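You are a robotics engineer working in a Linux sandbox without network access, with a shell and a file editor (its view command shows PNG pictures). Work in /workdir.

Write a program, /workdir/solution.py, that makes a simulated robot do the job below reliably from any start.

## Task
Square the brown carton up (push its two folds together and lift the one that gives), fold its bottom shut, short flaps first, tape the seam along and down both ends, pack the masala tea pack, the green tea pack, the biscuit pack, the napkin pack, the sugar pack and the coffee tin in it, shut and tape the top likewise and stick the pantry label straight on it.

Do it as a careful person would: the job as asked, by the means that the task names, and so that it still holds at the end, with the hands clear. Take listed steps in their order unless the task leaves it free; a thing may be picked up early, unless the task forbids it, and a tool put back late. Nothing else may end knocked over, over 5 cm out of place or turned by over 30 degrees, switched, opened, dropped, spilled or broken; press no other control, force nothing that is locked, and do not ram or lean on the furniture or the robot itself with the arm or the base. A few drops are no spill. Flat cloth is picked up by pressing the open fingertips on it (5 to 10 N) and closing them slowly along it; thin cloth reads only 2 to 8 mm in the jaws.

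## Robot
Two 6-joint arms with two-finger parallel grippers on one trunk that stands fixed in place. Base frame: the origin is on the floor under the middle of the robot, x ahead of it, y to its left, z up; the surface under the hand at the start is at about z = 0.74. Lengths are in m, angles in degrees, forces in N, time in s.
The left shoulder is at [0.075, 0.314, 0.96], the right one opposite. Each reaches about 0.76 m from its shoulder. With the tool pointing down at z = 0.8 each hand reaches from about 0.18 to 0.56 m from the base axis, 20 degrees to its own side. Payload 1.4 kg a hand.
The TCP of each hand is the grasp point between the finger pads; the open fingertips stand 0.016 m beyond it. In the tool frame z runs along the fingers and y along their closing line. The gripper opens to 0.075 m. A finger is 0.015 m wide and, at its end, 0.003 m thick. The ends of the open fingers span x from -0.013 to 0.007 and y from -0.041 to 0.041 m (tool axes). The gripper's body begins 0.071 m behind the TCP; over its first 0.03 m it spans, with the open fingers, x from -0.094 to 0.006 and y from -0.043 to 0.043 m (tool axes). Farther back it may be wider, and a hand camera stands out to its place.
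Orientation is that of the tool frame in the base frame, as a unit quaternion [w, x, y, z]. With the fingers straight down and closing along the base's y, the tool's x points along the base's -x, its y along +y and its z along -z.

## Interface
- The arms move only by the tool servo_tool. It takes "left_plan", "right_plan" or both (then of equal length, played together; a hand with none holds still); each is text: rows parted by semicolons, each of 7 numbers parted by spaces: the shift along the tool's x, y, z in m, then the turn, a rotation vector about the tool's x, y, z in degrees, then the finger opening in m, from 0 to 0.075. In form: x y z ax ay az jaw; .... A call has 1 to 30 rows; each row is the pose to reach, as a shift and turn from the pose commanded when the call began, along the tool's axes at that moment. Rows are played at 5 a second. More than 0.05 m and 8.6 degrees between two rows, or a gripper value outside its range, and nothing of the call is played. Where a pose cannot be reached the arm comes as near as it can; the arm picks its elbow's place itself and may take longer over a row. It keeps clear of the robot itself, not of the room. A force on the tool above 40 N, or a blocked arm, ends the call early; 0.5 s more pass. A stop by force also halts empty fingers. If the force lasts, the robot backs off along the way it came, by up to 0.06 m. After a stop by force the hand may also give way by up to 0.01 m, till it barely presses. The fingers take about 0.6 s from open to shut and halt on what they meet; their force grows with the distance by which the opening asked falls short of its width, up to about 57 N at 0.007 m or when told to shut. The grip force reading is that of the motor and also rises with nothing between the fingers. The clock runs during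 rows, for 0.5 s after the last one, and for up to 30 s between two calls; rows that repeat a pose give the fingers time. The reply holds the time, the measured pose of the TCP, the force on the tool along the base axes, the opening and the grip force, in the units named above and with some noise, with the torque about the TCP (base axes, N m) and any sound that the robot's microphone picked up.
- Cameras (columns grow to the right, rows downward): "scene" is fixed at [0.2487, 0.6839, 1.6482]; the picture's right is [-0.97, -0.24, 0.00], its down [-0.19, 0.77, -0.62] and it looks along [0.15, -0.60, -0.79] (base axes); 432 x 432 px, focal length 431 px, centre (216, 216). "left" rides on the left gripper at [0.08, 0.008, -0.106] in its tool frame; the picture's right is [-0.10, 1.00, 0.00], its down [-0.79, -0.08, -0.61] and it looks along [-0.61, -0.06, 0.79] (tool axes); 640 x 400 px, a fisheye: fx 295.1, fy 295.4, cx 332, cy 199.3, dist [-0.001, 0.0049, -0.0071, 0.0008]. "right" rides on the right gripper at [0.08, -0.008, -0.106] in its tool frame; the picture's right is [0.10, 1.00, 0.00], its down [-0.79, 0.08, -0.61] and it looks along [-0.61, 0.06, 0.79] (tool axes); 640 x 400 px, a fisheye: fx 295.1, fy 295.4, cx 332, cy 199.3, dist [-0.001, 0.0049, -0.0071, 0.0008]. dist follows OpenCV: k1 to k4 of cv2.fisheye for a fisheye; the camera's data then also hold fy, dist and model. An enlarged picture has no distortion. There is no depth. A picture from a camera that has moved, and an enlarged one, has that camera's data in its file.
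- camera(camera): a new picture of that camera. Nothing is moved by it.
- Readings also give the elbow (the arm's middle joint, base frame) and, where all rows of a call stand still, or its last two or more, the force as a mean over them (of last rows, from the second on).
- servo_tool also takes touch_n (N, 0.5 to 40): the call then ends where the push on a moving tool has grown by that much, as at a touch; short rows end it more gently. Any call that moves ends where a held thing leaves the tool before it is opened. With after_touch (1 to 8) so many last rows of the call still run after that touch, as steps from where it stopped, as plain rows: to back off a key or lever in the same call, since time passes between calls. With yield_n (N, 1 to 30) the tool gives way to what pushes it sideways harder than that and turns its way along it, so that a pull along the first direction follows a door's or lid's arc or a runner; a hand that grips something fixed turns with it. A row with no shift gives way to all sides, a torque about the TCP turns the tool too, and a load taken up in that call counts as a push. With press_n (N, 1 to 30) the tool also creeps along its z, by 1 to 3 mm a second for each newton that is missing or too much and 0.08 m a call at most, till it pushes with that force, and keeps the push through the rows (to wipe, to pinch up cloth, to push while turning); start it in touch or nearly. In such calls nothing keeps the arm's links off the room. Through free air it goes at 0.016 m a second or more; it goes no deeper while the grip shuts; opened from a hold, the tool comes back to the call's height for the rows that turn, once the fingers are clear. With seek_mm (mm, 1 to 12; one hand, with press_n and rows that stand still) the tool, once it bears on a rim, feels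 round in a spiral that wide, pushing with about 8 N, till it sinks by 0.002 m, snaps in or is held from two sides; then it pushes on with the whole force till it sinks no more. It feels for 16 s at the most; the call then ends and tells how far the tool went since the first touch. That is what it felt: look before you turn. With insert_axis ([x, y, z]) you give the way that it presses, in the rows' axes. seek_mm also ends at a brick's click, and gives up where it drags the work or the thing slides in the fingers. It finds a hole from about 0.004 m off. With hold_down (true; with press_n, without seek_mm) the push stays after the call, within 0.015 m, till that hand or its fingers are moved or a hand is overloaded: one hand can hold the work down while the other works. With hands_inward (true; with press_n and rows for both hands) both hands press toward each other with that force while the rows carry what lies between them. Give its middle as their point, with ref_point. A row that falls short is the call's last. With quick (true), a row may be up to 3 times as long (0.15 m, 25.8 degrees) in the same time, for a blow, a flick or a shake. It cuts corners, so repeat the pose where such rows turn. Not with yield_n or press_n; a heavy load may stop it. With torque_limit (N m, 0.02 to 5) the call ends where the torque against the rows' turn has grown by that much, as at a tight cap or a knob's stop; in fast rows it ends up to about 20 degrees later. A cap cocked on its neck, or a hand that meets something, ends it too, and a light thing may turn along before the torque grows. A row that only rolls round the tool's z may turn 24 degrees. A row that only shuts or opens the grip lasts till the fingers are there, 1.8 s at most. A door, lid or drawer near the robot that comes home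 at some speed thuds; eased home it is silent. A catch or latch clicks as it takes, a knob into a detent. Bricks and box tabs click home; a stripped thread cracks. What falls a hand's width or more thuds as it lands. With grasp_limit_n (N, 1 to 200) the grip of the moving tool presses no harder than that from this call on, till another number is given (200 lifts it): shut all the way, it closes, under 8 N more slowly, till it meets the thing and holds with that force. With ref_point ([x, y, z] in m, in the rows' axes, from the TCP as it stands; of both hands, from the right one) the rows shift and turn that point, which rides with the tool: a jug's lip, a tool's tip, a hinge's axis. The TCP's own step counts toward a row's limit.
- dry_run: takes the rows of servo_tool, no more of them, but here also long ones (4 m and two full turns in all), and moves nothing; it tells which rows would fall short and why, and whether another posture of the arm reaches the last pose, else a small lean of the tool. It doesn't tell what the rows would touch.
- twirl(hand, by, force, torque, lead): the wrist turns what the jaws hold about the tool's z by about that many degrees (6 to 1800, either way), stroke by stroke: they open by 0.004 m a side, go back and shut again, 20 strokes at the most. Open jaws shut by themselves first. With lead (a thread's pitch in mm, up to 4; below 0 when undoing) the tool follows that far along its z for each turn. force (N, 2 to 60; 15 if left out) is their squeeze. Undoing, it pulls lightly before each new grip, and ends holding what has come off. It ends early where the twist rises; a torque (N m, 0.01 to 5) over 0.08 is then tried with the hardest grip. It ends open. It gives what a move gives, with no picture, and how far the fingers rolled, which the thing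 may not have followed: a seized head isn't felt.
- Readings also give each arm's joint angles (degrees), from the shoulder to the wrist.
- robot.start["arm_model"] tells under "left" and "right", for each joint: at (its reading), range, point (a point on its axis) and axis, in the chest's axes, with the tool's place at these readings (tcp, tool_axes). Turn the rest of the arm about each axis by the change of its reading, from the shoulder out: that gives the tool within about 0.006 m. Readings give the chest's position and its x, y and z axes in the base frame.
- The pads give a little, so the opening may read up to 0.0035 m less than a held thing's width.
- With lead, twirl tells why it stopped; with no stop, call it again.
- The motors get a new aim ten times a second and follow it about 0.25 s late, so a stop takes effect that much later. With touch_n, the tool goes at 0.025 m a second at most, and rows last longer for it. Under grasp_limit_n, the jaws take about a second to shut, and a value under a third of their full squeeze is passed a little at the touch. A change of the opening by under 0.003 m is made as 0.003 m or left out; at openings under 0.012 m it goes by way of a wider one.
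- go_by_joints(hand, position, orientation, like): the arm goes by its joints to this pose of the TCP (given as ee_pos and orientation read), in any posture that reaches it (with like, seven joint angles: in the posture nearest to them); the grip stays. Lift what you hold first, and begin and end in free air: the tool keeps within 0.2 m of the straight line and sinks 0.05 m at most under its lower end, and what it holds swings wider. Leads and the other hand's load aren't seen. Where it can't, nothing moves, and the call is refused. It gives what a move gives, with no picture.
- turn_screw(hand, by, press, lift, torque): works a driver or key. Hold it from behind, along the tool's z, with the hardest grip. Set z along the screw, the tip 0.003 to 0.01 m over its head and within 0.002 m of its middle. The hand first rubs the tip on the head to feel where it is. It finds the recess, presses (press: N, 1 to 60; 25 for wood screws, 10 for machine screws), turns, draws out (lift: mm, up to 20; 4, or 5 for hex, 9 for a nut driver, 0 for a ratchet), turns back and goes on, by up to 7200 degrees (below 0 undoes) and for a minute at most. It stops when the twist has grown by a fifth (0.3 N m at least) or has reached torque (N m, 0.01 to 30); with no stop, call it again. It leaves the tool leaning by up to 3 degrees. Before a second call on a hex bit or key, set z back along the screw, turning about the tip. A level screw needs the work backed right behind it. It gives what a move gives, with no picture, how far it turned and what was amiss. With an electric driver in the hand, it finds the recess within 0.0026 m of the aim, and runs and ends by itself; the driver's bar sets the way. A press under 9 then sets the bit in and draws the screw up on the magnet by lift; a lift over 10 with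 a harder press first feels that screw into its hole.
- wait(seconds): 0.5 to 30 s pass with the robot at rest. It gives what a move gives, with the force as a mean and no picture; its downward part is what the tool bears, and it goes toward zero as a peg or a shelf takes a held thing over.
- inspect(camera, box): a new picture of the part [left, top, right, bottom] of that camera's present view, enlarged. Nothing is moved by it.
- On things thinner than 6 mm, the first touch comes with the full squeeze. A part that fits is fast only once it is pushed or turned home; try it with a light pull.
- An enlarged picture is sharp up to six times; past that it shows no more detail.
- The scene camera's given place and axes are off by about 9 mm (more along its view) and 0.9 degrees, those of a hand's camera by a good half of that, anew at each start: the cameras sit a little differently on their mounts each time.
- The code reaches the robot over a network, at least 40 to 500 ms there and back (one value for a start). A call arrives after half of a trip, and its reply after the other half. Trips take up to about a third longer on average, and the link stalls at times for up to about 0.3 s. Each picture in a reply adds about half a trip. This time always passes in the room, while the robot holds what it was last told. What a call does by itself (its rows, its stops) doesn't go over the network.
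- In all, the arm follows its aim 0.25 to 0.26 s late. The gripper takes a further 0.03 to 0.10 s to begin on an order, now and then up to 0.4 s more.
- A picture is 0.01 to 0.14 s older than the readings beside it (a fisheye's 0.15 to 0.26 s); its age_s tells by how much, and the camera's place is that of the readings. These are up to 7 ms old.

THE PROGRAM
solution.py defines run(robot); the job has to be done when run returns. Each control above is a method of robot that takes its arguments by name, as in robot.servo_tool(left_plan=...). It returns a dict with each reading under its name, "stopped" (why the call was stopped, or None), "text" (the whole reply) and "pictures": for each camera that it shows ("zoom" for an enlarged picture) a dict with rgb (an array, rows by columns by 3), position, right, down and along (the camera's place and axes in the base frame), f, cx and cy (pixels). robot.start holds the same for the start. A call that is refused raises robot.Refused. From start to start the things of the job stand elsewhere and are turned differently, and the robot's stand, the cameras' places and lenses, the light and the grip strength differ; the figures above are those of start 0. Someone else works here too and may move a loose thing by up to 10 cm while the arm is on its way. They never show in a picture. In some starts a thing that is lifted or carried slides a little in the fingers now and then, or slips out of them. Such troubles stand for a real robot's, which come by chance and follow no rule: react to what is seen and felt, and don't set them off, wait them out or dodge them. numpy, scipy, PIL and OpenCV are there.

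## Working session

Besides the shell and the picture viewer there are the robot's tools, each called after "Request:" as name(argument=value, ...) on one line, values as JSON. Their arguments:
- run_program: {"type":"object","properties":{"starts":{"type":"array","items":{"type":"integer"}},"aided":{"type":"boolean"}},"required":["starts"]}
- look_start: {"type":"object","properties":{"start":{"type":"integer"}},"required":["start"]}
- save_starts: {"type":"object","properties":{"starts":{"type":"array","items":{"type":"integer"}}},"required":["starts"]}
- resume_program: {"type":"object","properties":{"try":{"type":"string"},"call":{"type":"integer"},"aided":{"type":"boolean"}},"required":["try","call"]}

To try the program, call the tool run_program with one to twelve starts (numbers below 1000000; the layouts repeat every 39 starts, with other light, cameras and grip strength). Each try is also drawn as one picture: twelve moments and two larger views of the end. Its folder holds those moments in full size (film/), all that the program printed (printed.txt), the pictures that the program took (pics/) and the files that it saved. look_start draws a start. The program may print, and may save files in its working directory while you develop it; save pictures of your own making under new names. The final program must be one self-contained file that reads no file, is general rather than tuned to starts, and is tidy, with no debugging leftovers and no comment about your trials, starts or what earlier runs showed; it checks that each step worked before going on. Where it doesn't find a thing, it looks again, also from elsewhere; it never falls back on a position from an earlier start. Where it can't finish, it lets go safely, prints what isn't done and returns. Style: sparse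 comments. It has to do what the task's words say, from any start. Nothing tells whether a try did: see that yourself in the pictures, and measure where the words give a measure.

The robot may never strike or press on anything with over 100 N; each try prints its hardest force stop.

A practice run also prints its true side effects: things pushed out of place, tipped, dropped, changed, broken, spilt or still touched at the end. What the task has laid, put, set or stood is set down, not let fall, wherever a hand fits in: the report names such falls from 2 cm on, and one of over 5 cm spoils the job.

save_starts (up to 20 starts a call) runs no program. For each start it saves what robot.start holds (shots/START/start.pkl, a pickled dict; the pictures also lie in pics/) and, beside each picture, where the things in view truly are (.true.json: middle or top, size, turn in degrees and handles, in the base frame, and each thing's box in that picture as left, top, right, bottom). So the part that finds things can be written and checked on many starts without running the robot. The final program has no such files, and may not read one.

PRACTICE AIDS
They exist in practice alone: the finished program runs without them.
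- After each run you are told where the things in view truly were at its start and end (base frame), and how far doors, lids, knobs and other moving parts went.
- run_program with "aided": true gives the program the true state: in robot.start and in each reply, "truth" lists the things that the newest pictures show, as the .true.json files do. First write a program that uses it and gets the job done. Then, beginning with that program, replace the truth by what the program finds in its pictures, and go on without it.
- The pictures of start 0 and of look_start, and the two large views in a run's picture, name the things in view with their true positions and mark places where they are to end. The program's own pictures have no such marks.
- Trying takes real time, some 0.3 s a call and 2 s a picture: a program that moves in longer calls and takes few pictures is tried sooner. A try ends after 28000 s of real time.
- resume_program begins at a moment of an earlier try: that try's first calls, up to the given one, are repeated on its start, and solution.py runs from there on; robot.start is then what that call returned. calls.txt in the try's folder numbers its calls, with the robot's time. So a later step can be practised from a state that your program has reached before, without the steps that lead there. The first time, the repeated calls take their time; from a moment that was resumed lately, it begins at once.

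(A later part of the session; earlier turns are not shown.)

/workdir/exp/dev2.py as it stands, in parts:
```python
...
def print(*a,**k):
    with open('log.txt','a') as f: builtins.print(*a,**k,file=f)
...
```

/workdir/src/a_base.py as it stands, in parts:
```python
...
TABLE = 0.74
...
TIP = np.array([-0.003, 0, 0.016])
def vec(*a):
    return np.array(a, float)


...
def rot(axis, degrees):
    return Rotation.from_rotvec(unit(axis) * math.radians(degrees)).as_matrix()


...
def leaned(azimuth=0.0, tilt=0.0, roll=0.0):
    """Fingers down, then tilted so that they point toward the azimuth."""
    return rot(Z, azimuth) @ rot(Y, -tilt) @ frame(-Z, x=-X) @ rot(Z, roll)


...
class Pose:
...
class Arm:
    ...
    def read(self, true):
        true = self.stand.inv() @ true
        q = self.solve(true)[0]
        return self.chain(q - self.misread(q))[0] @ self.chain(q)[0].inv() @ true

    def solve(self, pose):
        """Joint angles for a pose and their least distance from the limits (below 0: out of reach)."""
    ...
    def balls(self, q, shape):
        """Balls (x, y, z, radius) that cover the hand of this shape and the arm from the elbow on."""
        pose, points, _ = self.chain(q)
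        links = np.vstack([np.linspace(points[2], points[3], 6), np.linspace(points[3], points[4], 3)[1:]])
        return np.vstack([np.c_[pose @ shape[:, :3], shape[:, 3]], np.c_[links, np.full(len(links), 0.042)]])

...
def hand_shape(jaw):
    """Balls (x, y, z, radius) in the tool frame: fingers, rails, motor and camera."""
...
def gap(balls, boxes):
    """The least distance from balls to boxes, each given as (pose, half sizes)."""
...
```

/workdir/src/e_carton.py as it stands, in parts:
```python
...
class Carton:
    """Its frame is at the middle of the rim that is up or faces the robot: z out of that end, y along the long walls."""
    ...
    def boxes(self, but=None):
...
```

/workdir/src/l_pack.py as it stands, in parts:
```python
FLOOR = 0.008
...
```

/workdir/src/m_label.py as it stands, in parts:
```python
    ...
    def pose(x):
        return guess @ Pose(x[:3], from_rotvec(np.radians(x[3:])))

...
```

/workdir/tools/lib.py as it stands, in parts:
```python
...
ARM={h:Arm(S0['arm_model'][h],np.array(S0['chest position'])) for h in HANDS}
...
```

```bash
cd /workdir && for s in 10 5 30; do echo "== $s"; sed -n '/upright call/,/packed call/p' runs/095_start$s/log.txt | grep -v "see_good.*True\|see_carton" | sed 's/ M \[.*//; s/l F\[/F[/' | cut -c1-200; done
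```

```text
== 10
[upright call 471 t=1004 real 674]
t1021 c479 pick mas left (21, -0.025, 0) True w 0.0452 inhand [-29, -4, 24] believed [-28, 0, 24] 
  over [ 0.005 -0.001  0.002] in[27, -73] h49 yaw0 tilt7 F[-7, 6, 0] w0.0452
  low [ 0.001 -0.002  0.002] in[28, -73] h5 yaw1 tilt7 F[0, 1, 0] w0.0452
  set [ 0.001 -0.007 -0.001] in[29, -76] h3 yaw1 tilt7 F[-1, 1, 0] w0.0452
t1041 c487 stow mas True mas in[27, -75] h-1 yaw2 tilt0 
t1069 c501 pick gre left (25, -0.023, 0) True w 0.0452 inhand [-31, -1, 26] believed [-27, 0, 24] 
  over [0. 0. 0.] in[-27, -68] h48 yaw1 tilt7 F[3, -3, -1] w0.0452
  low [-0.003  0.001  0.001] in[-28, -68] h4 yaw1 tilt7 F[0, 2, 0] w0.0451
  set [-0.004 -0.007 -0.002] in[-28, -75] h2 yaw1 tilt7 F[-1, 3, 2] w0.0451
t1087 c508 stow gre True mas in[26, -78] h-1 yaw-6 tilt0 | gre in[-26, -74] h-1 yaw-0 tilt0 
t1114 c521 pick bis left (10, 0.0, 0) True w 0.0385 inhand [-1, -9, 8] believed [-5, 0, 8] 
t1122 c528 put bis True [0.56, 0.27, 0.755] err [-3, 11] 1.0 
t1138 c537 pick bis left (-4, 0.012, 0) True w 0.0385 inhand [9, 7, 9] believed [10, 0, 8] 
  over [0.003 0.    0.   ] in[29, 13] h46 yaw-2 tilt6 F[-1, 0, 0] w0.0385
  low [ 0.009 -0.01   0.024] in[36, 7] h27 yaw-1 tilt5 F[2, -3, 2] w0.0384
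  low [ 0.01  -0.007  0.021] in[35, 7] h24 yaw-1 tilt4 F[-1, 1, 3] w0.0385
  low [-0.001 -0.006  0.03 ] in[22, 8] h32 yaw-1 tilt9 F[3, -2, 7] w0.0385
  low [ 0.015 -0.001  0.022] in[37, 12] h23 yaw-1 tilt11 F[2, -2, 3] w0.0384
  set [ 0.017 -0.02   0.021] in[32, 3] h23 yaw-1 tilt11 F[-2, 4, 2] w0.0384
t1162 c547 stow bis True mas in[19, -88] h-1 yaw-12 tilt0 | gre in[-37, -68] h-1 yaw-13 tilt0 | bis in[24, 4] h-2 yaw0 tilt3 
[('w', 'r=f(*a,**k); s=say(r,*a,**k)'), ('see_good', 'find_again(rig, scene, name)'), ('find_again', "raise Failed(f'the {name} was lost')")] Failed('the napkin pack was lost')
== 5
[upright call 584 t=1275 real 871]
t1294 c591 pick mas left (25, -0.023, 0) True w 0.0451 inhand [-24, -2, 26] believed [-25, 0, 26] 
  over [ 0.003 -0.001  0.002] in[27, -73] h46 yaw-0 tilt8 F[-3, 2, -1] w0.0451
  low [ 0.002 -0.002  0.003] in[28, -74] h4 yaw-0 tilt7 F[1, -1, 1] w0.0451
  set [ 0.003 -0.009  0.003] in[29, -78] h4 yaw-0 tilt7 F[1, -1, 1] w0.0451
t1315 c599 stow mas True mas in[25, -76] h-1 yaw3 tilt0 
t1339 c610 pick gre left (25, -0.023, 0) True w 0.0451 inhand [-24, 0, 24] believed [-25, 0, 24] 
  over [0. 0. 0.] in[-25, -66] h48 yaw0 tilt7 F[1, 0, 1] w0.0451
  low [ 0.01  -0.013  0.03 ] in[-21, -70] h35 yaw1 tilt10 F[-3, 3, 10] w0.0451
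  low [ 0.015 -0.011  0.029] in[-19, -67] h35 yaw0 tilt11 F[-5, 4, 12] w0.0451
  low [ 0.015 -0.021  0.029] in[-19, -71] h35 yaw0 tilt11 F[-3, 4, 10] w0.0451
  low [ 0.011 -0.005  0.028] in[-19, -59] h35 yaw0 tilt12 F[-2, 2, 10] w0.0451
  set [ 0.014 -0.022  0.027] in[-17, -66] h34 yaw0 tilt13 F[-2, 5, 12] w0.0451
t1366 c620 stow gre True mas in[23, -84] h-1 yaw-9 tilt0 | gre in[-27, -55] h-1 yaw-8 tilt0 
t1392 c632 pick bis left (40, 0.0, 0) True w 0.0388 inhand [-7, -1, 9] believed [-9, 0, 10] 
t1401 c638 put bis True [0.58, 0.14, 0.755] err [-1, 1] 1.0 
t1416 c644 pick bis left (-16, -0.012, 0) True w 0.0385 inhand [-11, 0, 9] believed [-13, 0, 7] 
  over [ 0.004 -0.005 -0.056] in[38, -19] h34 yaw-2 tilt13 F[0, -1, 8] w0.0385
STOP c648 ['pack', 'w', 'stow'] stopped in row 7 (left hand): the arm was blocked (forearm on something outside); the commanded pose is now the measured one [[53, 78, 20, 87, 97, -45]]
  low [ 0.012 -0.029  0.03 ] in[43, -21] h33 yaw-2 tilt19 F[0, -2, 1] w0.0385
STOP c649 ['pack', 'w', 'stow'] stopped in row 11 (left hand): the arm was blocked (forearm on something outside); the commanded pose is now the measured one [[53, 79, 18, 88, 98, -46]]
  low [ 0.014 -0.029  0.03 ] in[44, -21] h33 yaw-2 tilt20 F[0, -1, 2] w0.0385
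STOP c650 ['pack', 'w', 'stow'] stopped in row 11 (left hand): the arm was blocked (forearm on something outside); the commanded pose is now the measured one [[53, 79, 20, 87, 98, -46]]
  low [ 0.013 -0.03   0.029] in[45, -21] h33 yaw-2 tilt21 F[-3, 4, 3] w0.0385
STOP c651 ['pack', 'w', 'stow'] stopped in row 11 (left hand): the arm was blocked (forearm on something outside); the commanded pose is now the measured one [[53, 78, 21, 87, 98, -46]]
  low [ 0.015 -0.029  0.03 ] in[45, -22] h33 yaw-3 tilt21 F[2, -1, 2] w0.0385
STOP c652 ['pack', 'w', 'stow'] stopped in row 13 (left hand): the arm was blocked (forearm on something outside); the commanded pose is now the measured one [[53, 78, 21, 87, 98, -46]]
  set [ 0.012 -0.03   0.029] in[44, -21] h34 yaw-3 tilt21 F[-3, 5, 1] w0.0385
t1448 c654 stow bis True mas in[35, -86] h-1 yaw-5 tilt0 | gre in[-24, -54] h-1 yaw-4 tilt0 | bis in[29, -9] h19 yaw-2 tilt35 
t1502 c680 see_good nap False err [-7, 2] 1.9 
t1502 c680 pick nap left (-4, 0.012, 0) False w 0.0745 inhand [75, 27, 274] believed None 
t1518 c687 pick nap left (-4, 0.012, 0) False w 0.0745 inhand [79, -25, 85] believed None 
t1519 c689 see_good nap False err [-3, 4] -0.6 
t1519 c689 pick nap left (-4, 0.012, 0) False w 0.0745 inhand [82, -29, 81] believed None 
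t1528 c695 pick nap left (-4, 0.012, 0) True w 0.043 inhand [10, 2, 15] believed [9, 0, 14] 
  over [0. 0. 0.] in[-26, 19] h47 yaw-0 tilt7 F[2, -2, 0] w0.043
  low [0.003 0.007 0.023] in[-25, 23] h24 yaw-4 tilt25 F[0, 1, 8] w0.043
  low [0.007 0.004 0.023] in[-21, 19] h24 yaw-4 tilt27 F[-1, 1, 8] w0.043
  low [ 0.008 -0.003  0.025] in[-18, 13] h27 yaw-4 tilt27 F[0, 2, 9] w0.043
  low [0.004 0.014 0.018] in[-26, 27] h20 yaw-4 tilt27 F[-2, 1, 7] w0.043
  set [0.002 0.008 0.017] in[-26, 27] h19 yaw-4 tilt26 F[0, 2, 8] w0.043
t1555 c705 stow nap True mas in[39, -84] h-1 yaw-2 tilt0 | gre in[-19, -57] h-1 yaw7 tilt0 | bis in[33, -6] h18 yaw2 tilt34 | nap in[-22, 30] h18 yaw-3 tilt28 
t1585 c719 pick sug left (20, 0.0, 0) True w 0.0413 inhand [-3, -2, 10] believed [-6, 0, 10] 
t1592 c724 put sug True [0.59, 0.25, 0.757] err [-1, 3] 0.0 
t1610 c733 pick sug left (0, 0.005, 0) True w 0.0413 inhand [5, 2, 8] believed [3, 0, 7] 
  over [-0.01   0.012 -0.044] in[31, 23] h36 yaw5 tilt34 F[-3, 5, 9] w0.0413
  low [ 0.002  0.026 -0.004] in[30, 33] h27 yaw3 tilt34 F[5, -2, 14] w0.0413
  set [ 0.002  0.026 -0.005] in[31, 33] h27 yaw3 tilt34 F[3, 0, 12] w0.0413
t1627 c740 stow sug True mas in[38, -85] h-1 yaw-3 tilt0 | gre in[-21, -59] h-1 yaw6 tilt0 | bis in[20, -8] h19 yaw0 tilt35 | nap in[-34, 31] h-2 yaw-3 tilt4 | sug in[25, 68] h11 yaw-6 tilt25 
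t1654 c752 pick cof left (-3, 0, 0) True w 0.0479 inhand [-5, -3, 14] believed [-3, 0, 14] 
  over [-0.001 -0.002  0.001] in[-26, 2] h45 yaw5 tilt7 F[-1, 1, -1] w0.0479
  low [0.    0.002 0.01 ] in[-26, 5] h39 yaw5 tilt8 F[1, 0, 1] w0.0479
  low [0.004 0.004 0.011] in[-24, 6] h40 yaw5 tilt8 F[-1, 2, 2] w0.0479
  low [ 0.004 -0.006  0.01 ] in[-21, -3] h39 yaw5 tilt8 F[1, 0, 4] w0.0479
  low [0.004 0.009 0.005] in[-26, 10] h34 yaw5 tilt8 F[0, 0, 0] w0.0479
  set [ 0.001  0.001 -0.   ] in[-25, 3] h28 yaw5 tilt8 F[1, 1, 0] w0.0479
t1676 c763 stow cof True mas in[38, -84] h-1 yaw-2 tilt0 | gre in[-22, -64] h-1 yaw6 tilt0 | bis in[26, -9] h20 yaw7 tilt35 | nap in[-36, 34] h-1 yaw1 tilt4 | sug in[26, 69] h10 yaw-2 tilt23 | cof in[
[packed call 768 t=1688 real 1141]
== 30
[upright call 601 t=1220 real 789]
t1234 c609 pick mas left (20, 0.0, 0) True w 0.045 inhand [-1, 7, 10] believed [-5, 0, 11] 
t1241 c614 put mas True [0.6, 0.26, 0.76] err [7, 4] 2.0 
t1252 c621 pick mas left (25, -0.023, 0) True w 0.0449 inhand [-19, 4, 21] believed [-26, 0, 23] 
  over [ 0.002 -0.001 -0.001] in[29, -74] h49 yaw-1 tilt7 F[-5, 4, -1] w0.0449
  low [ 0.003 -0.002  0.004] in[29, -75] h6 yaw-1 tilt6 F[1, -2, 0] w0.0449
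  set [ 0.003 -0.009  0.001] in[30, -79] h3 yaw-1 tilt6 F[-2, 2, 1] w0.0449
t1270 c629 stow mas True mas in[26, -77] h-1 yaw1 tilt0 
t1294 c641 pick gre left (25, -0.023, 0) True w 0.045 inhand [-18, -2, 22] believed [-25, 0, 25] 
  over [0. 0. 0.] in[-24, -70] h49 yaw0 tilt7 F[2, -1, -1] w0.045
  low [ 0.012 -0.012  0.029] in[-20, -73] h35 yaw0 tilt11 F[0, 2, 10] w0.0451
  low [ 0.015 -0.007  0.03 ] in[-19, -67] h36 yaw-1 tilt11 F[-2, 2, 8] w0.045
  low [ 0.006 -0.007  0.005] in[-26, -67] h8 yaw-1 tilt8 F[0, -1, 0] w0.045
  set [ 0.003 -0.01   0.001] in[-25, -70] h4 yaw-1 tilt8 F[1, 0, 1] w0.045
t1318 c650 stow gre True mas in[32, -83] h-1 yaw1 tilt0 | gre in[-24, -69] h-1 yaw1 tilt0 
t1343 c665 pick bis left (20, 0.0, -12) True w 0.0402 inhand [5, -4, 14] believed [-5, 0, 11] 
t1354 c671 put bis True [0.57, 0.18, 0.755] err [9, 5] 0.0 
t1368 c678 pick bis left (-4, 0.012, 0) True w 0.0384 inhand [10, 11, 9] believed [9, 0, 8] 
  over [-0.014  0.013 -0.051] in[24, 22] h27 yaw-1 tilt10 F[2, -1, 6] w0.0385
  low [ 0.015 -0.01   0.012] in[47, 14] h15 yaw-1 tilt16 F[-4, 5, 8] w0.0384
  low [ 0.011 -0.01   0.01 ] in[44, 11] h13 yaw-1 tilt17 F[-2, 1, 10] w0.0384
  low [ 0.012 -0.014  0.011] in[39, 6] h13 yaw-0 tilt17 F[-4, 5, 8] w0.0384
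  low [ 0.016 -0.009  0.01 ] in[41, 7] h12 yaw-3 tilt17 F[-4, 4, 8] w0.0384
  set [ 0.016 -0.013  0.01 ] in[43, 7] h14 yaw-1 tilt16 F[-2, 3, 12] w0.0383
t1399 c688 stow bis True mas in[36, -90] h-1 yaw-10 tilt0 | gre in[-34, -64] h-1 yaw-4 tilt0 | bis in[20, 3] h-2 yaw-1 tilt3 
t1414 c695 see_good nap False err [-6, 4] -1.4 
t1414 c695 pick nap left (5, 0.026, 0) False w 0.075 inhand [48, 3, 68] believed None 
t1424 c703 pick nap left (-4, 0.012, 0) True w 0.0437 inhand [19, -1, 14] believed [9, 0, 13] 
  over [ 0.    -0.001 -0.   ] in[-14, 17] h51 yaw-1 tilt7 F[-2, 2, -1] w0.0437
  low [0.004 0.002 0.028] in[-10, 22] h32 yaw-2 tilt11 F[-1, 0, 9] w0.0437
  low [0.011 0.005 0.028] in[-5, 26] h32 yaw-2 tilt11 F[-1, 0, 8] w0.0437
  low [ 0.008 -0.005  0.029] in[-4, 16] h33 yaw-2 tilt10 F[0, 1, 9] w0.0437
  low [0.006 0.006 0.02 ] in[-11, 24] h27 yaw-1 tilt9 F[1, -2, 6] w0.0437
  set [ 0.003 -0.006  0.019] in[-8, 15] h26 yaw0 tilt9 F[-3, 4, 8] w0.0438
t1453 c715 stow nap True mas in[48, -85] h-1 yaw-4 tilt0 | gre in[-24, -73] h-1 yaw0 tilt0 | bis in[21, 6] h-2 yaw5 tilt3 | nap in[-31, 16] h10 yaw3 tilt90 
t1475 c727 pick sug left (0, 0.005, 0) True w 0.0412 inhand [6, -2, 9] believed [1, 0, 10] 
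  over [-0.018  0.021 -0.074] in[30, -9] h33 yaw-1 tilt11 F[-2, -1, 13] w0.0413
  low [ 0.013 -0.017  0.004] in[25, -8] h26 yaw-2 tilt1 F[-3, 0, 20] w0.0412
  set [-0.004 -0.    -0.019] in[25, -8] h26 yaw-2 tilt2 F[-6, 2, 16] w0.0413
t1494 c735 stow sug True mas in[47, -85] h-1 yaw-4 tilt0 | gre in[-28, -72] h-1 yaw2 tilt0 | bis in[15, 9] h-2 yaw6 tilt3 | nap in[-34, 17] h10 yaw-0 tilt90 | sug in[11, -4] h27 yaw9 tilt3 
t1516 c747 pick cof left (-3, 0, 0) True w 0.048 inhand [3, -1, 13] believed [-4, 0, 12] 
  over [-0.007  0.003 -0.026] in[-25, 0] h56 yaw-5 tilt12 F[0, -2, 13] w0.048
  low [ 0.011 -0.005  0.008] in[-19, -1] h58 yaw-11 tilt14 F[-3, 0, 9] w0.0468
  set [ 0.011 -0.005  0.007] in[-19, -1] h58 yaw-11 tilt14 F[-2, 2, 11] w0.0468
t1534 c757 stow cof True mas in[47, -84] h-1 yaw-4 tilt0 | gre in[-29, -72] h-1 yaw3 tilt0 | bis in[16, 9] h-2 yaw6 tilt3 | nap in[-35, 16] h10 yaw-0 tilt90 | sug in[14, -5] h27 yaw8 tilt3 | cof in[-2
[packed call 762 t=1542 real 1009]
```

```bash
cd /workdir && cat src/j_flaps.py; sed -n '/packed call/,$p' runs/095_start18/log.txt | cut -c1-190
```

```text
CREASED, SHUT, OVER_GOODS, DOUBLED = 48, 94, 122, 145


def ramp_of(R, out):
    """Slope of the shut fingers' underside, from the tip inward, and the point on it that meets a flap's edge."""
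    p = FINGERS @ R.T
    depth = p @ (cosd(30) * Z + sind(30) * out)
    tip, back = p[depth[:6].argmin()], p[18 + depth[18:24].argmin()]
    inward, up = (tip - back) @ out, back[2] - tip[2]
    if math.hypot(inward, up) < 0.027:
        return 90.0, None
    return math.degrees(math.atan2(up, inward)) % 360, tip + (back - tip) * 0.02 / math.hypot(inward, up)


def on_flap(hinge, out, R, a):
    """The hand's pose and its point of touch with the flap folded by a: first on its edge, then on its face."""
    up, face = cosd(a) * Z - sind(a) * out, sind(a) * Z + cosd(a) * out
    slope, point = ramp_of(R, out)
    if a < 90 - slope:
        touch = hinge + FLAP * up
        return Pose(touch - point, R), touch
    touch = hinge + 0.062 * up + CARD / 2 * face
    return against(touch, face, R), touch


def plan_crease(rig, scene, hand, side, others):
    """The place on the hinge and the hand's axes for pressing a flap over by its edge."""
    middle, out, half = scene.carton.hinge(side)
    along, boxes, arm = cross(Z, out), scene.boxes('carton') + scene.carton.boxes(but=side), rig.arm[hand]
    options = []
    for R in LEANS:
        slope = ramp_of(R, out)[0]
        if 25 < slope < 58 and arm.margin(on_flap(middle + 0.03 * Z, out, R, 0)[0]) > 6:
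            give = arm.give(on_flap(middle, out, R, 0)[0], cosd(slope) * Z + sind(slope) * out)
            for shift in (0, -0.03, 0.03):
                hinge = middle + shift * along
                score = min(ease(rig, hand, on_flap(hinge, out, R, a)[0], boxes, others) for a in (0, CREASED))
                options.append((score - abs(slope - 42) / 2 - 100 * abs(shift) - 15000 * half * give, hinge, R))
    if not options:
        raise Failed(f'the {side} flap is out of reach')
    return max(options, key=lambda o: o[0])


def plan_stop(rig, scene, hand, side, aim, others):
    """A pose in which the hand backs this wall, as nearly opposite the aim as may be."""
    middle, out, half = scene.carton.hinge(side)
    along, boxes = cross(Z, out), scene.boxes()
    wanted = (aim - middle) @ along
    options = []
    for shift in np.clip(wanted + vec(0, -0.03, 0.03, -0.06, 0.06), 0.025 - half, half - 0.025):
        point = middle + shift * along - 0.022 * Z + CARD / 2 * out
        for R in LEANS[LEANS[:, :, 2] @ out < 0.1][::2]:
            pose = against(point, out, R)
            options.append((ease(rig, hand, pose, boxes, others) - 150 * abs(shift - wanted) - 3 * R[2, 2], pose, point))
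    return max(options, key=lambda o: o[0])


def crease_flap(rig, scene, side, hand, backed=True):
    """One hand breaks the flap's crease by pressing on its edge. If the other backs the opposite wall, both let go at the end."""
    other, carton = HANDS[hand == 'left'], scene.carton
    score, hinge, R = plan_crease(rig, scene, hand, side, [] if backed else [rig.balls[other]])
    _, out, half = carton.hinge(side)
    slope = ramp_of(R, out)[0]

    def at(a, moment=0.0, lift=0.0):
        pose, touch = on_flap(hinge + lift * Z, out, R, a)
        lean = slope - np.interp(a, (15, CREASED), (3, 15))
        force = 2 * half * moment / (FLAP * sind(lean + a)) * (cosd(lean) * Z + sind(lean) * out)
        return rig.arm[hand].braced(pose, [(touch, force)]), force @ out

    def backing(push=0.0, away=0.0):
        return {other: rig.arm[other].braced(stop.shifted(-away * out), [(point, -max(push - 2.0, 0) * out)])} if backed else {}

    print('fold', side, round(score), Pose(hinge, R), round(slope))
    if backed:
        pusher = [rig.arm[hand].balls(rig.arm[hand].solve(at(a)[0])[0], hand_shape(0.0)) for a in (0, CREASED)]
        s2, stop, point = plan_stop(rig, scene, other, SIDES[SIDES.index(side) ^ 1], hinge, pusher); print('stop', round(s2), stop)
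        meet(rig, scene, backing(away=0.02) | {hand: at(0, lift=0.03)[0]})
    else:
        rig.travel(hand, at(0, lift=0.03)[0], scene.boxes(), jaw=0.0)
    rig.move(**{hand: at(0)[0]}, **backing(), speed=0.06)
    for a, moment in ((0, 1.0), (12, 2.8), (30, 2.8), (CREASED, 2.2), (CREASED, 3.2), (CREASED, 4.2), (CREASED, 5.2)):
        pose, push = at(a, moment)
        rig.move(**{hand: pose}, **backing(push), speed=0.06)
        behind = (rig.pose(hand).p - at(CREASED)[0].p) @ (cosd(slope) * Z + sind(slope) * out)
        if a == CREASED or not backed: rp(rig,f'{side} {moment} {behind:.3f}')
        if rig.ended or a == CREASED and behind < 0.006:
            break
    if backed:
        rig.move(**{hand: [at(30)[0], at(10, lift=0.035)[0]], other: [stop, stop.shifted(-0.02 * out)]}, speed=0.08)
    carton.flaps[side] = CREASED / 2


def leaning(carton, hand, tilt, lean):
    """Fingers closing across the carton, the hand tilted to its own side and leaning toward the robot."""
    s = 1 if hand == 'left' else -1
    return carton.pose.R @ rot(Y, -lean) @ rot(X, -s * tilt) @ frame(-Z, x=s * Y)


def pressing(rig, carton, hand, side, a, moment=0.0, lift=0.0, shift=0.0, lean=12):
    """The command with which a hand holds a flap at this angle against this moment for each metre of its crease."""
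    middle, out, half = carton.hinge(side)
    short = side in ('left', 'right')
    middle = middle + carton.pose.R @ vec(shift, 0 if short else 0.045 if hand == 'left' else -0.045, 0)
    up, face = cosd(a) * Z - sind(a) * out, sind(a) * Z + cosd(a) * out
    touch = middle + 0.064 * up + CARD / 2 * face + lift * Z
    pose = against(touch, face, leaning(carton, hand, 30 if short else 42, lean))
    return rig.arm[hand].braced(pose, [(touch, 2 * half * moment / 0.064 * face)])


def press_flaps(rig, scene, jobs, first=None):
    """The hands press creased flaps down, each (side, angle), and keep them there till the folds have set."""
    carton, moment = scene.carton, dict.fromkeys(jobs, 1.7)

    def both(*steps, speed=0.06):
        rig.move(**{h: [pressing(rig, carton, h, side, min(a, end - back), *more) for a, back, *more in steps]
                    for h, (side, end) in jobs.items()}, speed=speed)

    def behind(hand, a):
        side = jobs[hand][0]
        return (rig.pose(hand).p - pressing(rig, carton, hand, side, a).p) @ (sind(a) * Z + cosd(a) * carton.hinge(side)[1])

    if first is None:
        first = max(min(carton.flaps[side] for side, _ in jobs.values()) - 24, 0)
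        meet(rig, scene, {h: pressing(rig, carton, h, side, first, 0, 0.01) for h, (side, _) in jobs.items()})
        both((max(first, 25), 0, 0.3), (max(first, 42), 0, 1.2))
    for a in (54, 66, 78):
        for _ in range(4 * (a > first)):
            rig.move(**{h: pressing(rig, carton, h, side, a, moment[h]) for h, (side, _) in jobs.items()}, speed=0.06); rp(rig,f'press {a} {[(round(moment[h],1),round(1000*behind(h,a))) for h in jobs]}')
            slow = [h for h in jobs if behind(h, a) > 0.006 and moment[h] < 3.5]
            moment.update({h: moment[h] + 0.5 for h in slow})
            if not slow:
                break
    both((90, 0, 1.8), (115, 0, 1.6), (160, 0, 1.6))
    rig.wait(25)
    rp(rig,f'held {jobs} lag {[round(1000*behind(h,j[1])) for h,j in jobs.items()]}')
    both((160, 25), (160, 50), (45, 0, 0, 0.01), (30, 0, 0, 0.04), speed=0.08); rp(rig,'rest')
    carton.flaps.update({side: 0.6 * end for side, end in jobs.values()})


def fold_pair(rig, scene, jobs):
    """Creases two opposite flaps and presses them till they keep half of their fold or more."""
    sides = [side for side, _ in jobs.values()]
    for more in (0, 3, 6):
        for hand in sorted(jobs, key=lambda hand: jobs[hand][0] != 'far'):
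            for _ in range(3):
                if scene.carton.flaps[jobs[hand][0]] < 16:
                    crease_flap(rig, scene, jobs[hand][0], hand)
                    see_carton(rig, scene, flaps=sides)
            if scene.carton.flaps[jobs[hand][0]] < 16:
                raise Failed(f'the {jobs[hand][0]} flap could not be creased')
        press_flaps(rig, scene, {hand: (side, end + more) for hand, (side, end) in jobs.items()})
        scene.carton.skew = 0.0
        see_carton(rig, scene, flaps=sides)
        if all(scene.carton.flaps[side] > 0.72 * end - 22.5 for side, end in jobs.values()):
            return bring(rig, scene, scene.bench, near=0.03, askew=8)
    raise Failed('the flaps do not stay folded')


def fold_far_over(rig, scene):
    """The goods keep the right flap from being folded far enough to stay flat, so a hand holds it till the far flap lies on it."""
    carton = scene.carton

    def pin(a, moment=0.0, lift=0.0):
        return pressing(rig, carton, 'right', 'right', a, moment, lift, -0.03, 0)

    meet(rig, scene, {'right': pin(60, 0, 0.01), 'left': sided('left', *SURVEY[-1])})
    rig.move(right=[pin(80, 0.3), pin(102, 1.0)], speed=0.06); rp(rig,'pinned')
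    crease_flap(rig, scene, 'far', 'left', backed=False)
    press_flaps(rig, scene, {'left': ('far', SHUT)}, CREASED)
    rig.move(right=[pin(80), pin(60, 0, 0.01)], speed=0.06); rp(rig,'unpinned')
    carton.flaps['right'] = 85
    see_carton(rig, scene, flaps=('near', 'far'))
    bring(rig, scene, scene.bench, near=0.03, askew=8)


def fold_bottom(rig, scene):
    fold_pair(rig, scene, {'left': ('left', DOUBLED), 'right': ('right', DOUBLED)})
    fold_pair(rig, scene, {'left': ('near', SHUT), 'right': ('far', SHUT)})


def fold_top(rig, scene):
    bring(rig, scene, scene.bench, near=0.03, askew=8)
    fold_pair(rig, scene, {'left': ('left', DOUBLED), 'right': ('right', OVER_GOODS)})
    for _ in range(3):
        if scene.carton.flaps['far'] < 40:
            fold_far_over(rig, scene)
    fold_pair(rig, scene, {'left': ('near', SHUT), 'right': ('far', SHUT)})
[packed call 643 t=1412 real 913]
t1444 c653 see_carton q0.83 at [0.351, -0.026, 0.792] yaw 1.6 err [-6, -1, 1] 0.0 skew 0.0/-0.4 [0, 0, 0, 0] lb=90 
fold left -6 [0.3476, 0.1011, 0.843] x[-0.02, 1.0, 0.09] z[0.33, 0.09, -0.94] 42
stop 2 [0.3497, -0.1692, 0.8349] x[-0.1, 0.82, 0.56] z[0.32, 0.56, -0.77]
  left 2.2 -0.001 l F[1, 6, 1] w0.0 r F[-1, -1, 0] w0.0 M [0.357, -0.024, 0.792] rv [-126, -3, -126] th 90 lb=90 rt=42 
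t1482 c667 see_carton q0.84 at [0.351, -0.025, 0.792] yaw 1.8 err [-6, -2, 1] -0.4 skew 0.0/-0.4 [0, 0, 24, 1] lb=90 rt=18 
fold right -5 [0.3549, -0.1519, 0.843] x[-0.02, -1.0, 0.09] z[0.33, -0.09, -0.94] 42
stop 3 [0.3452, 0.1177, 0.8362] x[-0.5, -0.75, 0.43] z[0.0, -0.5, -0.87]
  right 2.2 -0.002 l F[0, 0, 0] w0.0 r F[0, -4, 2] w0.0 M [0.357, -0.024, 0.792] rv [-126, -3, -126] th 90 lb=90 lt=46 rt=18 
t1506 c679 see_carton q0.89 at [0.351, -0.024, 0.792] yaw 1.5 err [-5, -1, 1] -0.6 skew 0.0/-0.4 [0, 0, 24, 20] lt=20 rb=90 rt=18 
  press 54 [(1.7, 1), (1.7, 1)] l F[0, 3, 4] w0.0 r F[0, -1, 4] w0.0 M [0.357, -0.023, 0.792] rv [-126, -2, -126] th 90 lt=52 rb=90 rt=48 
  press 66 [(1.7, 1), (1.7, 3)] l F[-1, 3, 3] w0.0 r F[1, -3, 6] w0.0 M [0.357, -0.023, 0.792] rv [-126, -2, -126] th 90 lt=62 rb=90 rt=59 
  press 78 [(1.7, 2), (1.7, 1)] l F[0, 1, 7] w0.0 r F[-2, -2, 4] w0.0 M [0.357, -0.023, 0.792] rv [-126, -2, -126] th 90 lt=74 rb=90 rt=71 
  held {'left': ('left', 145), 'right': ('right', 122)} lag [20, -6] l F[0, -4, 8] w0.0 r F[0, 1, 3] w0.0 M [0.357, -0.024, 0.792] rv [-126, -2, -126] th 90 lb=90 lt=121 rb=90 rt=121 
  rest l F[-1, -1, -3] w0.0 r F[0, 0, -1] w0.0 M [0.357, -0.023, 0.792] rv [-126, -2, -126] th 90 lt=73 rb=90 rt=73 
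t1555 c692 see_carton q0.89 at [0.351, -0.022, 0.792] yaw 1.4 err [-6, 1, 1] -0.8 skew 0.0/-0.4 [0, 0, 87, 73] lb=90 lt=73 rt=73 
  pinned l F[0, 0, 0] w0.0 r F[0, 1, 2] w0.0 M [0.357, -0.023, 0.792] rv [-126, -2, -126] th 90 bb=90 lb=90 lt=96 
fold far -23 [0.4367, 0.0097, 0.843] x[-0.47, 0.29, -0.84] z[0.43, -0.75, -0.5] 45
  far 1.0 0.059 l F[-2, 1, 4] w0.0 r F[0, 0, 3] w0.0 M [0.357, -0.024, 0.792] rv [-126, -3, -126] th 90 bt=3 lb=90 lt=97 rt=73 
  far 2.8 0.045 l F[5, 2, 8] w0.0 r F[0, 0, 2] w0.0 M [0.354, -0.024, 0.792] rv [-126, -4, -126] th 90 bt=10 lb=90 lt=97 rt=73 
  far 2.8 0.036 l F[6, 2, 10] w0.0 r F[1, 1, 3] w0.0 M [0.344, -0.026, 0.792] rv [-124, -8, -124] th 90 bt=10 lb=90 lt=97 rt=73 
  far 2.2 0.030 l F[8, -3, 8] w0.0 r F[0, 1, 3] w0.0 M [0.336, -0.026, 0.792] rv [-122, -11, -123] th 90 bt=10 lb=90 lt=98 rt=73 
STOP c702 ['fold_top', 'fold_far_over', 'crease_flap'] stopped in row 2 (left hand): the arm was blocked (hand on something outside); the commanded pose is now the measured one [[31, 9, 132,
  far 3.2 0.044 l F[0, 0, 1] w0.0 r F[-1, 0, 0] w0.0 M [0.336, -0.026, 0.792] rv [-122, -11, -122] th 90 lb=90 lt=98 rt=73 stopped in row 2 (left hand): the arm was blocked 
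  press 54 [(1.7, -37)] l F[2, 2, 3] w0.0 r F[0, 0, 1] w0.0 M [0.297, -0.035, 0.792] rv [-111, -29, -111] th 90 bt=10 lb=90 lt=97 rt=73 
  press 66 [(1.7, -25)] l F[3, 1, 6] w0.0 r F[1, 1, 2] w0.0 M [0.297, -0.035, 0.792] rv [-111, -29, -111] th 90 bt=10 lb=90 lt=97 rt=73 
  press 78 [(1.7, -13)] l F[8, 1, 7] w0.0 r F[0, -1, 1] w0.0 M [0.297, -0.035, 0.792] rv [-111, -29, -111] th 90 bt=10 lb=90 lt=97 rt=73 
  held {'left': ('far', 94)} lag [-2] l F[4, 2, 8] w0.0 r F[-1, 0, 0] w0.0 M [0.298, -0.036, 0.792] rv [-111, -29, -111] th 90 bt=11 lb=90 lt=97 rt=74 
  rest l F[-3, 1, -1] w0.0 r F[0, 0, 1] w0.0 M [0.298, -0.036, 0.792] rv [-111, -28, -111] th 90 bb=90 lb=90 lt=97 
  unpinned l F[-2, 0, 0] w0.0 r F[0, 0, -1] w0.0 M [0.298, -0.036, 0.792] rv [-111, -29, -111] th 90 lb=90 lt=73 rt=73 
t1626 c714 see_carton q0.90 at [0.29, -0.036, 0.792] yaw 28.1 err [-9, 0, 1] -0.7 skew 0.0/-0.5 [0, 3, 87, 85] lb=90 lt=73 rt=73 
tips left -5 [ 15.5468447   0.        -15.5468447] [0.0, 0.0, 0.0] x[-0.75, -0.17, 0.64] z[-0.34, -0.73, -0.59]
t1661 c725 see_carton q0.88 at [0.349, -0.028, 0.792] yaw -1.0 err [-7, -3, 1] -0.5 skew 0.0/-0.5 [0, 3, 87, 85] lb=90 lt=73 rt=73 
  pinned l F[1, -2, 1] w0.0 r F[0, -1, 3] w0.0 M [0.356, -0.025, 0.793] rv [127, -1, 127] th 90 bb=90 lb=90 lt=102 
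fold far -23 [0.4365, 0.0005, 0.843] x[-0.47, 0.29, -0.84] z[0.43, -0.75, -0.5] 43
  far 1.0 0.058 l F[0, 2, 4] w0.0 r F[0, 1, 2] w0.0 M [0.356, -0.025, 0.792] rv [127, 0, 127] th 90 bt=3 lb=90 lt=102 rt=73 
  far 2.8 0.046 l F[5, 2, 7] w0.0 r F[0, 1, 2] w0.0 M [0.354, -0.025, 0.792] rv [-127, -1, -127] th 90 bt=10 lb=90 lt=102 rt=73 
  far 2.8 0.039 l F[5, 6, 10] w0.0 r F[0, -1, 3] w0.0 M [0.346, -0.026, 0.792] rv [-125, -4, -126] th 90 bt=10 lb=90 lt=102 rt=73 
STOP c734 ['fold_top', 'fold_far_over', 'crease_flap'] stopped in row 2 (left hand): the arm was blocked (hand on something outside); the commanded pose is now the measured one [[32, 10, 130
  far 2.2 0.047 l F[1, 0, 1] w0.0 r F[-1, 0, 1] w0.0 M [0.338, -0.026, 0.792] rv [-124, -8, -124] th 90 lb=90 lt=102 rt=73 stopped in row 2 (left hand): the arm was blocked 
  press 54 [(1.7, -10)] l F[1, 3, 6] w0.0 r F[0, -1, 0] w0.0 M [0.306, -0.031, 0.792] rv [-114, -24, -115] th 90 bt=8 lb=90 lt=101 rt=73 
  press 66 [(1.7, -24)] l F[5, 1, 7] w0.0 r F[0, 0, 1] w0.0 M [0.297, -0.036, 0.792] rv [-112, -28, -112] th 90 bt=10 lb=90 lt=101 rt=73 
  press 78 [(1.7, -12)] l F[5, 4, 7] w0.0 r F[1, 0, 1] w0.0 M [0.297, -0.036, 0.792] rv [-112, -28, -112] th 90 bt=10 lb=90 lt=101 rt=73 
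  held {'left': ('far', 94)} lag [-2] l F[4, 2, 8] w0.0 r F[0, -1, 0] w0.0 M [0.297, -0.036, 0.792] rv [-112, -28, -112] th 91 bt=11 lb=90 lt=101 rt=74 
  rest l F[-2, 0, -2] w0.0 r F[-1, -1, 1] w0.0 M [0.297, -0.036, 0.792] rv [-112, -28, -112] th 91 bb=90 lb=90 lt=101 
  unpinned l F[0, 1, -1] w0.0 r F[-2, 0, -2] w0.0 M [0.297, -0.036, 0.792] rv [-112, -28, -112] th 91 lb=90 lt=73 rt=73 
t1727 c746 see_carton q0.70 at [0.293, -0.035, 0.792] yaw 26.7 err [-5, 1, 1] -1.2 skew 0.0/-0.5 [-3, 89, 87, 85] lt=73 rt=73 
tips left -5 [ 14.84783191   0.         -14.84783191] [0.0, 0.0, 0.0] x[-0.75, -0.16, 0.64] z[-0.35, -0.73, -0.59]
t1786 c774 see_carton q0.76 at [0.489, 0.007, 0.792] yaw 40.9 err [25, 17, -36] -1.0 skew 0.0/-0.5 [-3, 89, 87, 85] lb=90 
tips right -8 [ 21.94708421   0.         -21.94708421] [0.0, 0.0, 0.0] x[-0.61, -0.21, -0.77] z[0.35, 0.8, -0.49]
[('bring', 'see_carton(rig, scene, **free)'), ('w', 'r=f(*a,**k); s=say(r,*a,**k)'), ('see_carton', "raise Failed('the carton does not stand as it should')")] Failed('the carton does not sta
```

```bash
cd /workdir && cat > /tmp/t6.py <<'E'
exec(open('/workdir/tools/lib.py').read())
arm=ARM['left']
def cl(C,p,tilt,lean,jaw):
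    R=C.pose.R@rot(Y,-lean)@rot(Z,-90)@leaned(0,tilt)
    P=Pose(C.pose@vec(p[0],p[1],p[2]+FLOOR-C.depth)-R@TIP,R)
    q,m=arm.solve(P); b=arm.balls(q,hand_shape(jaw))
    return round(1000*gap(b[18:-8],C.boxes())),round(1000*gap(b[-8:],C.boxes())),round(m)
for cx,cy in ((.33,0),(.39,0),(.33,.04)):
  C=Carton(Pose([cx,cy,TABLE+.103]),shut=True); print(cx,cy)
  for nm,p,lean,jaw in [('tea+',(.02,-.052,.019),5,.054),('tea-',(-.02,-.052,.019),-5,.054),('bis',(0,-.05,.01),0,.048),('nap',(0,-.05,.04),0,.054),('sug',(.018,0,.013),4,.05),('sug',(.018,.012,.013),4,.05),('tin',(-.01,.008,.02),-2,.058),
     ('push0',(-.016,-.07,.018),-5,0),('push1',(.042,-.07,.018),14,0),('push-1',(-.042,-.07,.018),-14,0),('psug',(.04,.008,.018),14,0)]:
    print(' ',nm,p,*[f'{t}:{"/".join(map(str,cl(C,p,t,lean,jaw)))}' for t in ((15,20,25,30,35,40) if p[1]<-.03 else (-16,-12,-8,-4,0,4,8))])
E
python3 /tmp/t6.py; grep -A3 "unpinned" runs/095_start{7,25}/log.txt | cut -c1-200; sed -n '/upright call/,/packed call/p' runs/095_start18/log.txt | grep "stow cof" | cut -c1-300
```

```text
0.33 0
  tea+ (0.02, -0.052, 0.019) 15:-1/42/57 20:5/42/64 25:14/41/70 30:11/40/68 35:5/39/63 40:0/37/59
  tea- (-0.02, -0.052, 0.019) 15:-1/42/50 20:5/42/57 25:14/41/64 30:11/40/65 35:5/39/62 40:0/34/58
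  bis (0, -0.05, 0.01) 15:-1/42/55 20:7/44/62 25:16/44/69 30:9/43/68 35:3/40/63 40:-2/35/58
  nap (0, -0.05, 0.04) 15:-1/53/50 20:7/54/57 25:16/53/63 30:9/51/68 35:3/49/64 40:-2/47/59
  sug (0.018, 0, 0.013) -16:2/-7/20 -12:10/5/27 -8:15/17/32 -4:21/30/38 0:15/39/43 4:5/39/48 8:-3/40/53
  sug (0.018, 0.012, 0.013) -16:14/5/23 -12:22/17/29 -8:22/29/34 -4:12/38/40 0:3/39/45 4:-7/39/50 8:-15/40/55
  tin (-0.01, 0.008, 0.02) -16:11/1/18 -12:18/14/24 -8:23/26/29 -4:16/39/34 0:7/42/39 4:-3/43/44 8:-11/43/49
  push0 (-0.016, -0.07, 0.018) 15:-17/25/48 20:-7/40/55 25:0/45/62 30:5/44/65 35:15/42/62 40:18/37/59
  push1 (0.042, -0.07, 0.018) 15:-17/23/63 20:-7/39/70 25:0/42/74 30:5/41/69 35:13/37/64 40:12/34/60
  push-1 (-0.042, -0.07, 0.018) 15:-17/23/42 20:-7/39/49 25:0/42/57 30:5/42/59 35:13/43/56 40:12/37/53
  psug (0.04, 0.008, 0.018) -16:10/1/30 -12:13/13/36 -8:15/25/42 -4:16/38/48 0:7/40/53 4:-3/40/58 8:-11/40/63
0.39 0
  tea+ (0.02, -0.052, 0.019) 15:-1/42/49 20:5/42/56 25:14/41/62 30:11/40/69 35:5/39/65 40:0/37/60
  tea- (-0.02, -0.052, 0.019) 15:-1/42/41 20:5/42/48 25:14/41/55 30:11/40/62 35:5/39/59 40:0/35/55
  bis (0, -0.05, 0.01) 15:-1/42/46 20:7/44/53 25:16/44/60 30:9/43/66 35:3/40/62 40:-2/35/58
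  nap (0, -0.05, 0.04) 15:-1/53/42 20:7/54/48 25:16/53/55 30:9/51/62 35:3/49/62 40:-2/47/58
  sug (0.018, 0, 0.013) -16:2/-7/6 -12:10/5/17 -8:15/17/24 -4:21/30/30 0:15/39/36 4:5/39/41 8:-3/40/46
  sug (0.018, 0.012, 0.013) -16:14/5/13 -12:22/17/20 -8:22/29/26 -4:12/38/32 0:3/39/38 4:-7/39/43 8:-15/40/47
  tin (-0.01, 0.008, 0.02) -16:11/1/7 -12:18/14/15 -8:23/26/21 -4:16/39/26 0:7/42/32 4:-3/43/37 8:-11/43/41
  push0 (-0.016, -0.07, 0.018) 15:-17/25/38 20:-7/40/46 25:0/45/53 30:5/44/60 35:15/42/60 40:18/38/56
  push1 (0.042, -0.07, 0.018) 15:-17/23/56 20:-7/39/63 25:0/42/70 30:5/40/71 35:13/37/71 40:12/33/66
  push-1 (-0.042, -0.07, 0.018) 15:-17/23/30 20:-7/39/38 25:0/42/46 30:5/42/54 35:13/43/54 40:12/38/51
  psug (0.04, 0.008, 0.018) -16:10/1/22 -12:13/13/29 -8:15/25/36 -4:16/38/42 0:7/40/47 4:-3/40/53 8:-11/40/58
0.33 0.04
  tea+ (0.02, -0.052, 0.019) 15:-1/42/61 20:5/42/67 25:14/41/65 30:11/40/60 35:5/39/56 40:0/37/52
  tea- (-0.02, -0.052, 0.019) 15:-1/42/54 20:5/42/60 25:14/41/65 30:11/40/61 35:5/39/56 40:0/35/52
  bis (0, -0.05, 0.01) 15:-1/42/59 20:7/44/65 25:16/44/64 30:9/43/60 35:3/40/56 40:-2/35/52
  nap (0, -0.05, 0.04) 15:-1/53/53 20:7/54/60 25:16/53/66 30:9/51/61 35:3/49/57 40:-2/47/53
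  sug (0.018, 0, 0.013) -16:2/-7/29 -12:10/5/34 -8:15/17/39 -4:21/30/44 0:15/39/48 4:5/39/53 8:-3/40/57
  sug (0.018, 0.012, 0.013) -16:14/5/31 -12:22/17/36 -8:22/29/41 -4:12/38/45 0:3/39/50 4:-7/39/54 8:-15/40/58
  tin (-0.01, 0.008, 0.02) -16:11/1/26 -12:18/14/31 -8:23/26/35 -4:16/39/40 0:7/42/44 4:-3/43/48 8:-11/43/53
  push0 (-0.016, -0.07, 0.018) 15:-17/25/52 20:-7/40/59 25:0/45/65 30:5/44/64 35:15/42/60 40:18/38/56
  push1 (0.042, -0.07, 0.018) 15:-17/23/68 20:-7/39/70 25:0/42/65 30:5/40/60 35:13/37/56 40:12/33/53
  push-1 (-0.042, -0.07, 0.018) 15:-17/23/46 20:-7/39/52 25:0/42/59 30:5/42/58 35:13/43/55 40:12/38/51
  psug (0.04, 0.008, 0.018) -16:10/1/38 -12:13/13/43 -8:15/25/49 -4:16/38/54 0:7/40/58 4:-3/40/63 8:-11/40/64
runs/095_start7/log.txt:  unpinned l F[-2, 0, -1] w0.0 r F[3, 2, -1] w0.0 M [0.347, -0.023, 0.792] rv [-123, -9, -124] th 92 bt=53 lb=90 lt=89 rt=91 
runs/095_start7/log.txt-t1726 c710 see_carton q0.92 at [0.336, -0.019, 0.792] yaw 7.4 err [-11, 4, 1] -0.3 skew 0.0/-2.1 [2, 53, 87, 85] bt=53 lb=90 lt=89 rt=91 
runs/095_start7/log.txt-fold near -9 [0.2499, -0.0301, 0.843] x[-1.0, -0.0, -0.0] z[0.0, -0.5, -0.87] 43
runs/095_start7/log.txt-stop -13 [0.431, -0.0147, 0.8345] x[-0.97, -0.22, -0.13] z[0.0, 0.5, -0.87]
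--
runs/095_start25/log.txt:  unpinned l F[-1, 0, -1] w0.0 r F[-1, 0, -2] w0.0 M [0.378, -0.027, 0.792] rv [-125, -6, -125] th 92 bt=47 lb=90 lt=89 rt=90 
runs/095_start25/log.txt-t1763 c781 see_carton q0.91 at [0.377, -0.024, 0.792] yaw 6.0 err [-1, 3, 1] 1.1 skew 0.0/-2.1 [-2, 48, 87, 85] bt=47 fb=90 lb=90 lt=89 rt=90 
runs/095_start25/log.txt-fold near -9 [0.2911, -0.033, 0.843] x[-1.0, -0.0, -0.0] z[0.0, -0.5, -0.87] 43
runs/095_start25/log.txt-stop -16 [0.4728, -0.0246, 0.8328] x[-0.97, -0.2, -0.17] z[0.0, 0.64, -0.77]
t1403 c638 stow cof True mas in[31, -80] h-1 yaw0 tilt0 | gre in[-33, -61] h-1 yaw-1 tilt0 | bis in[8, 10] h-2 yaw15 tilt2 | nap in[-67, 27] h10 yaw2 tilt90 | sug in[57, 8] h-1 yaw6 tilt90 | cof in[-26, 5] h24 yaw40 tilt24 
```

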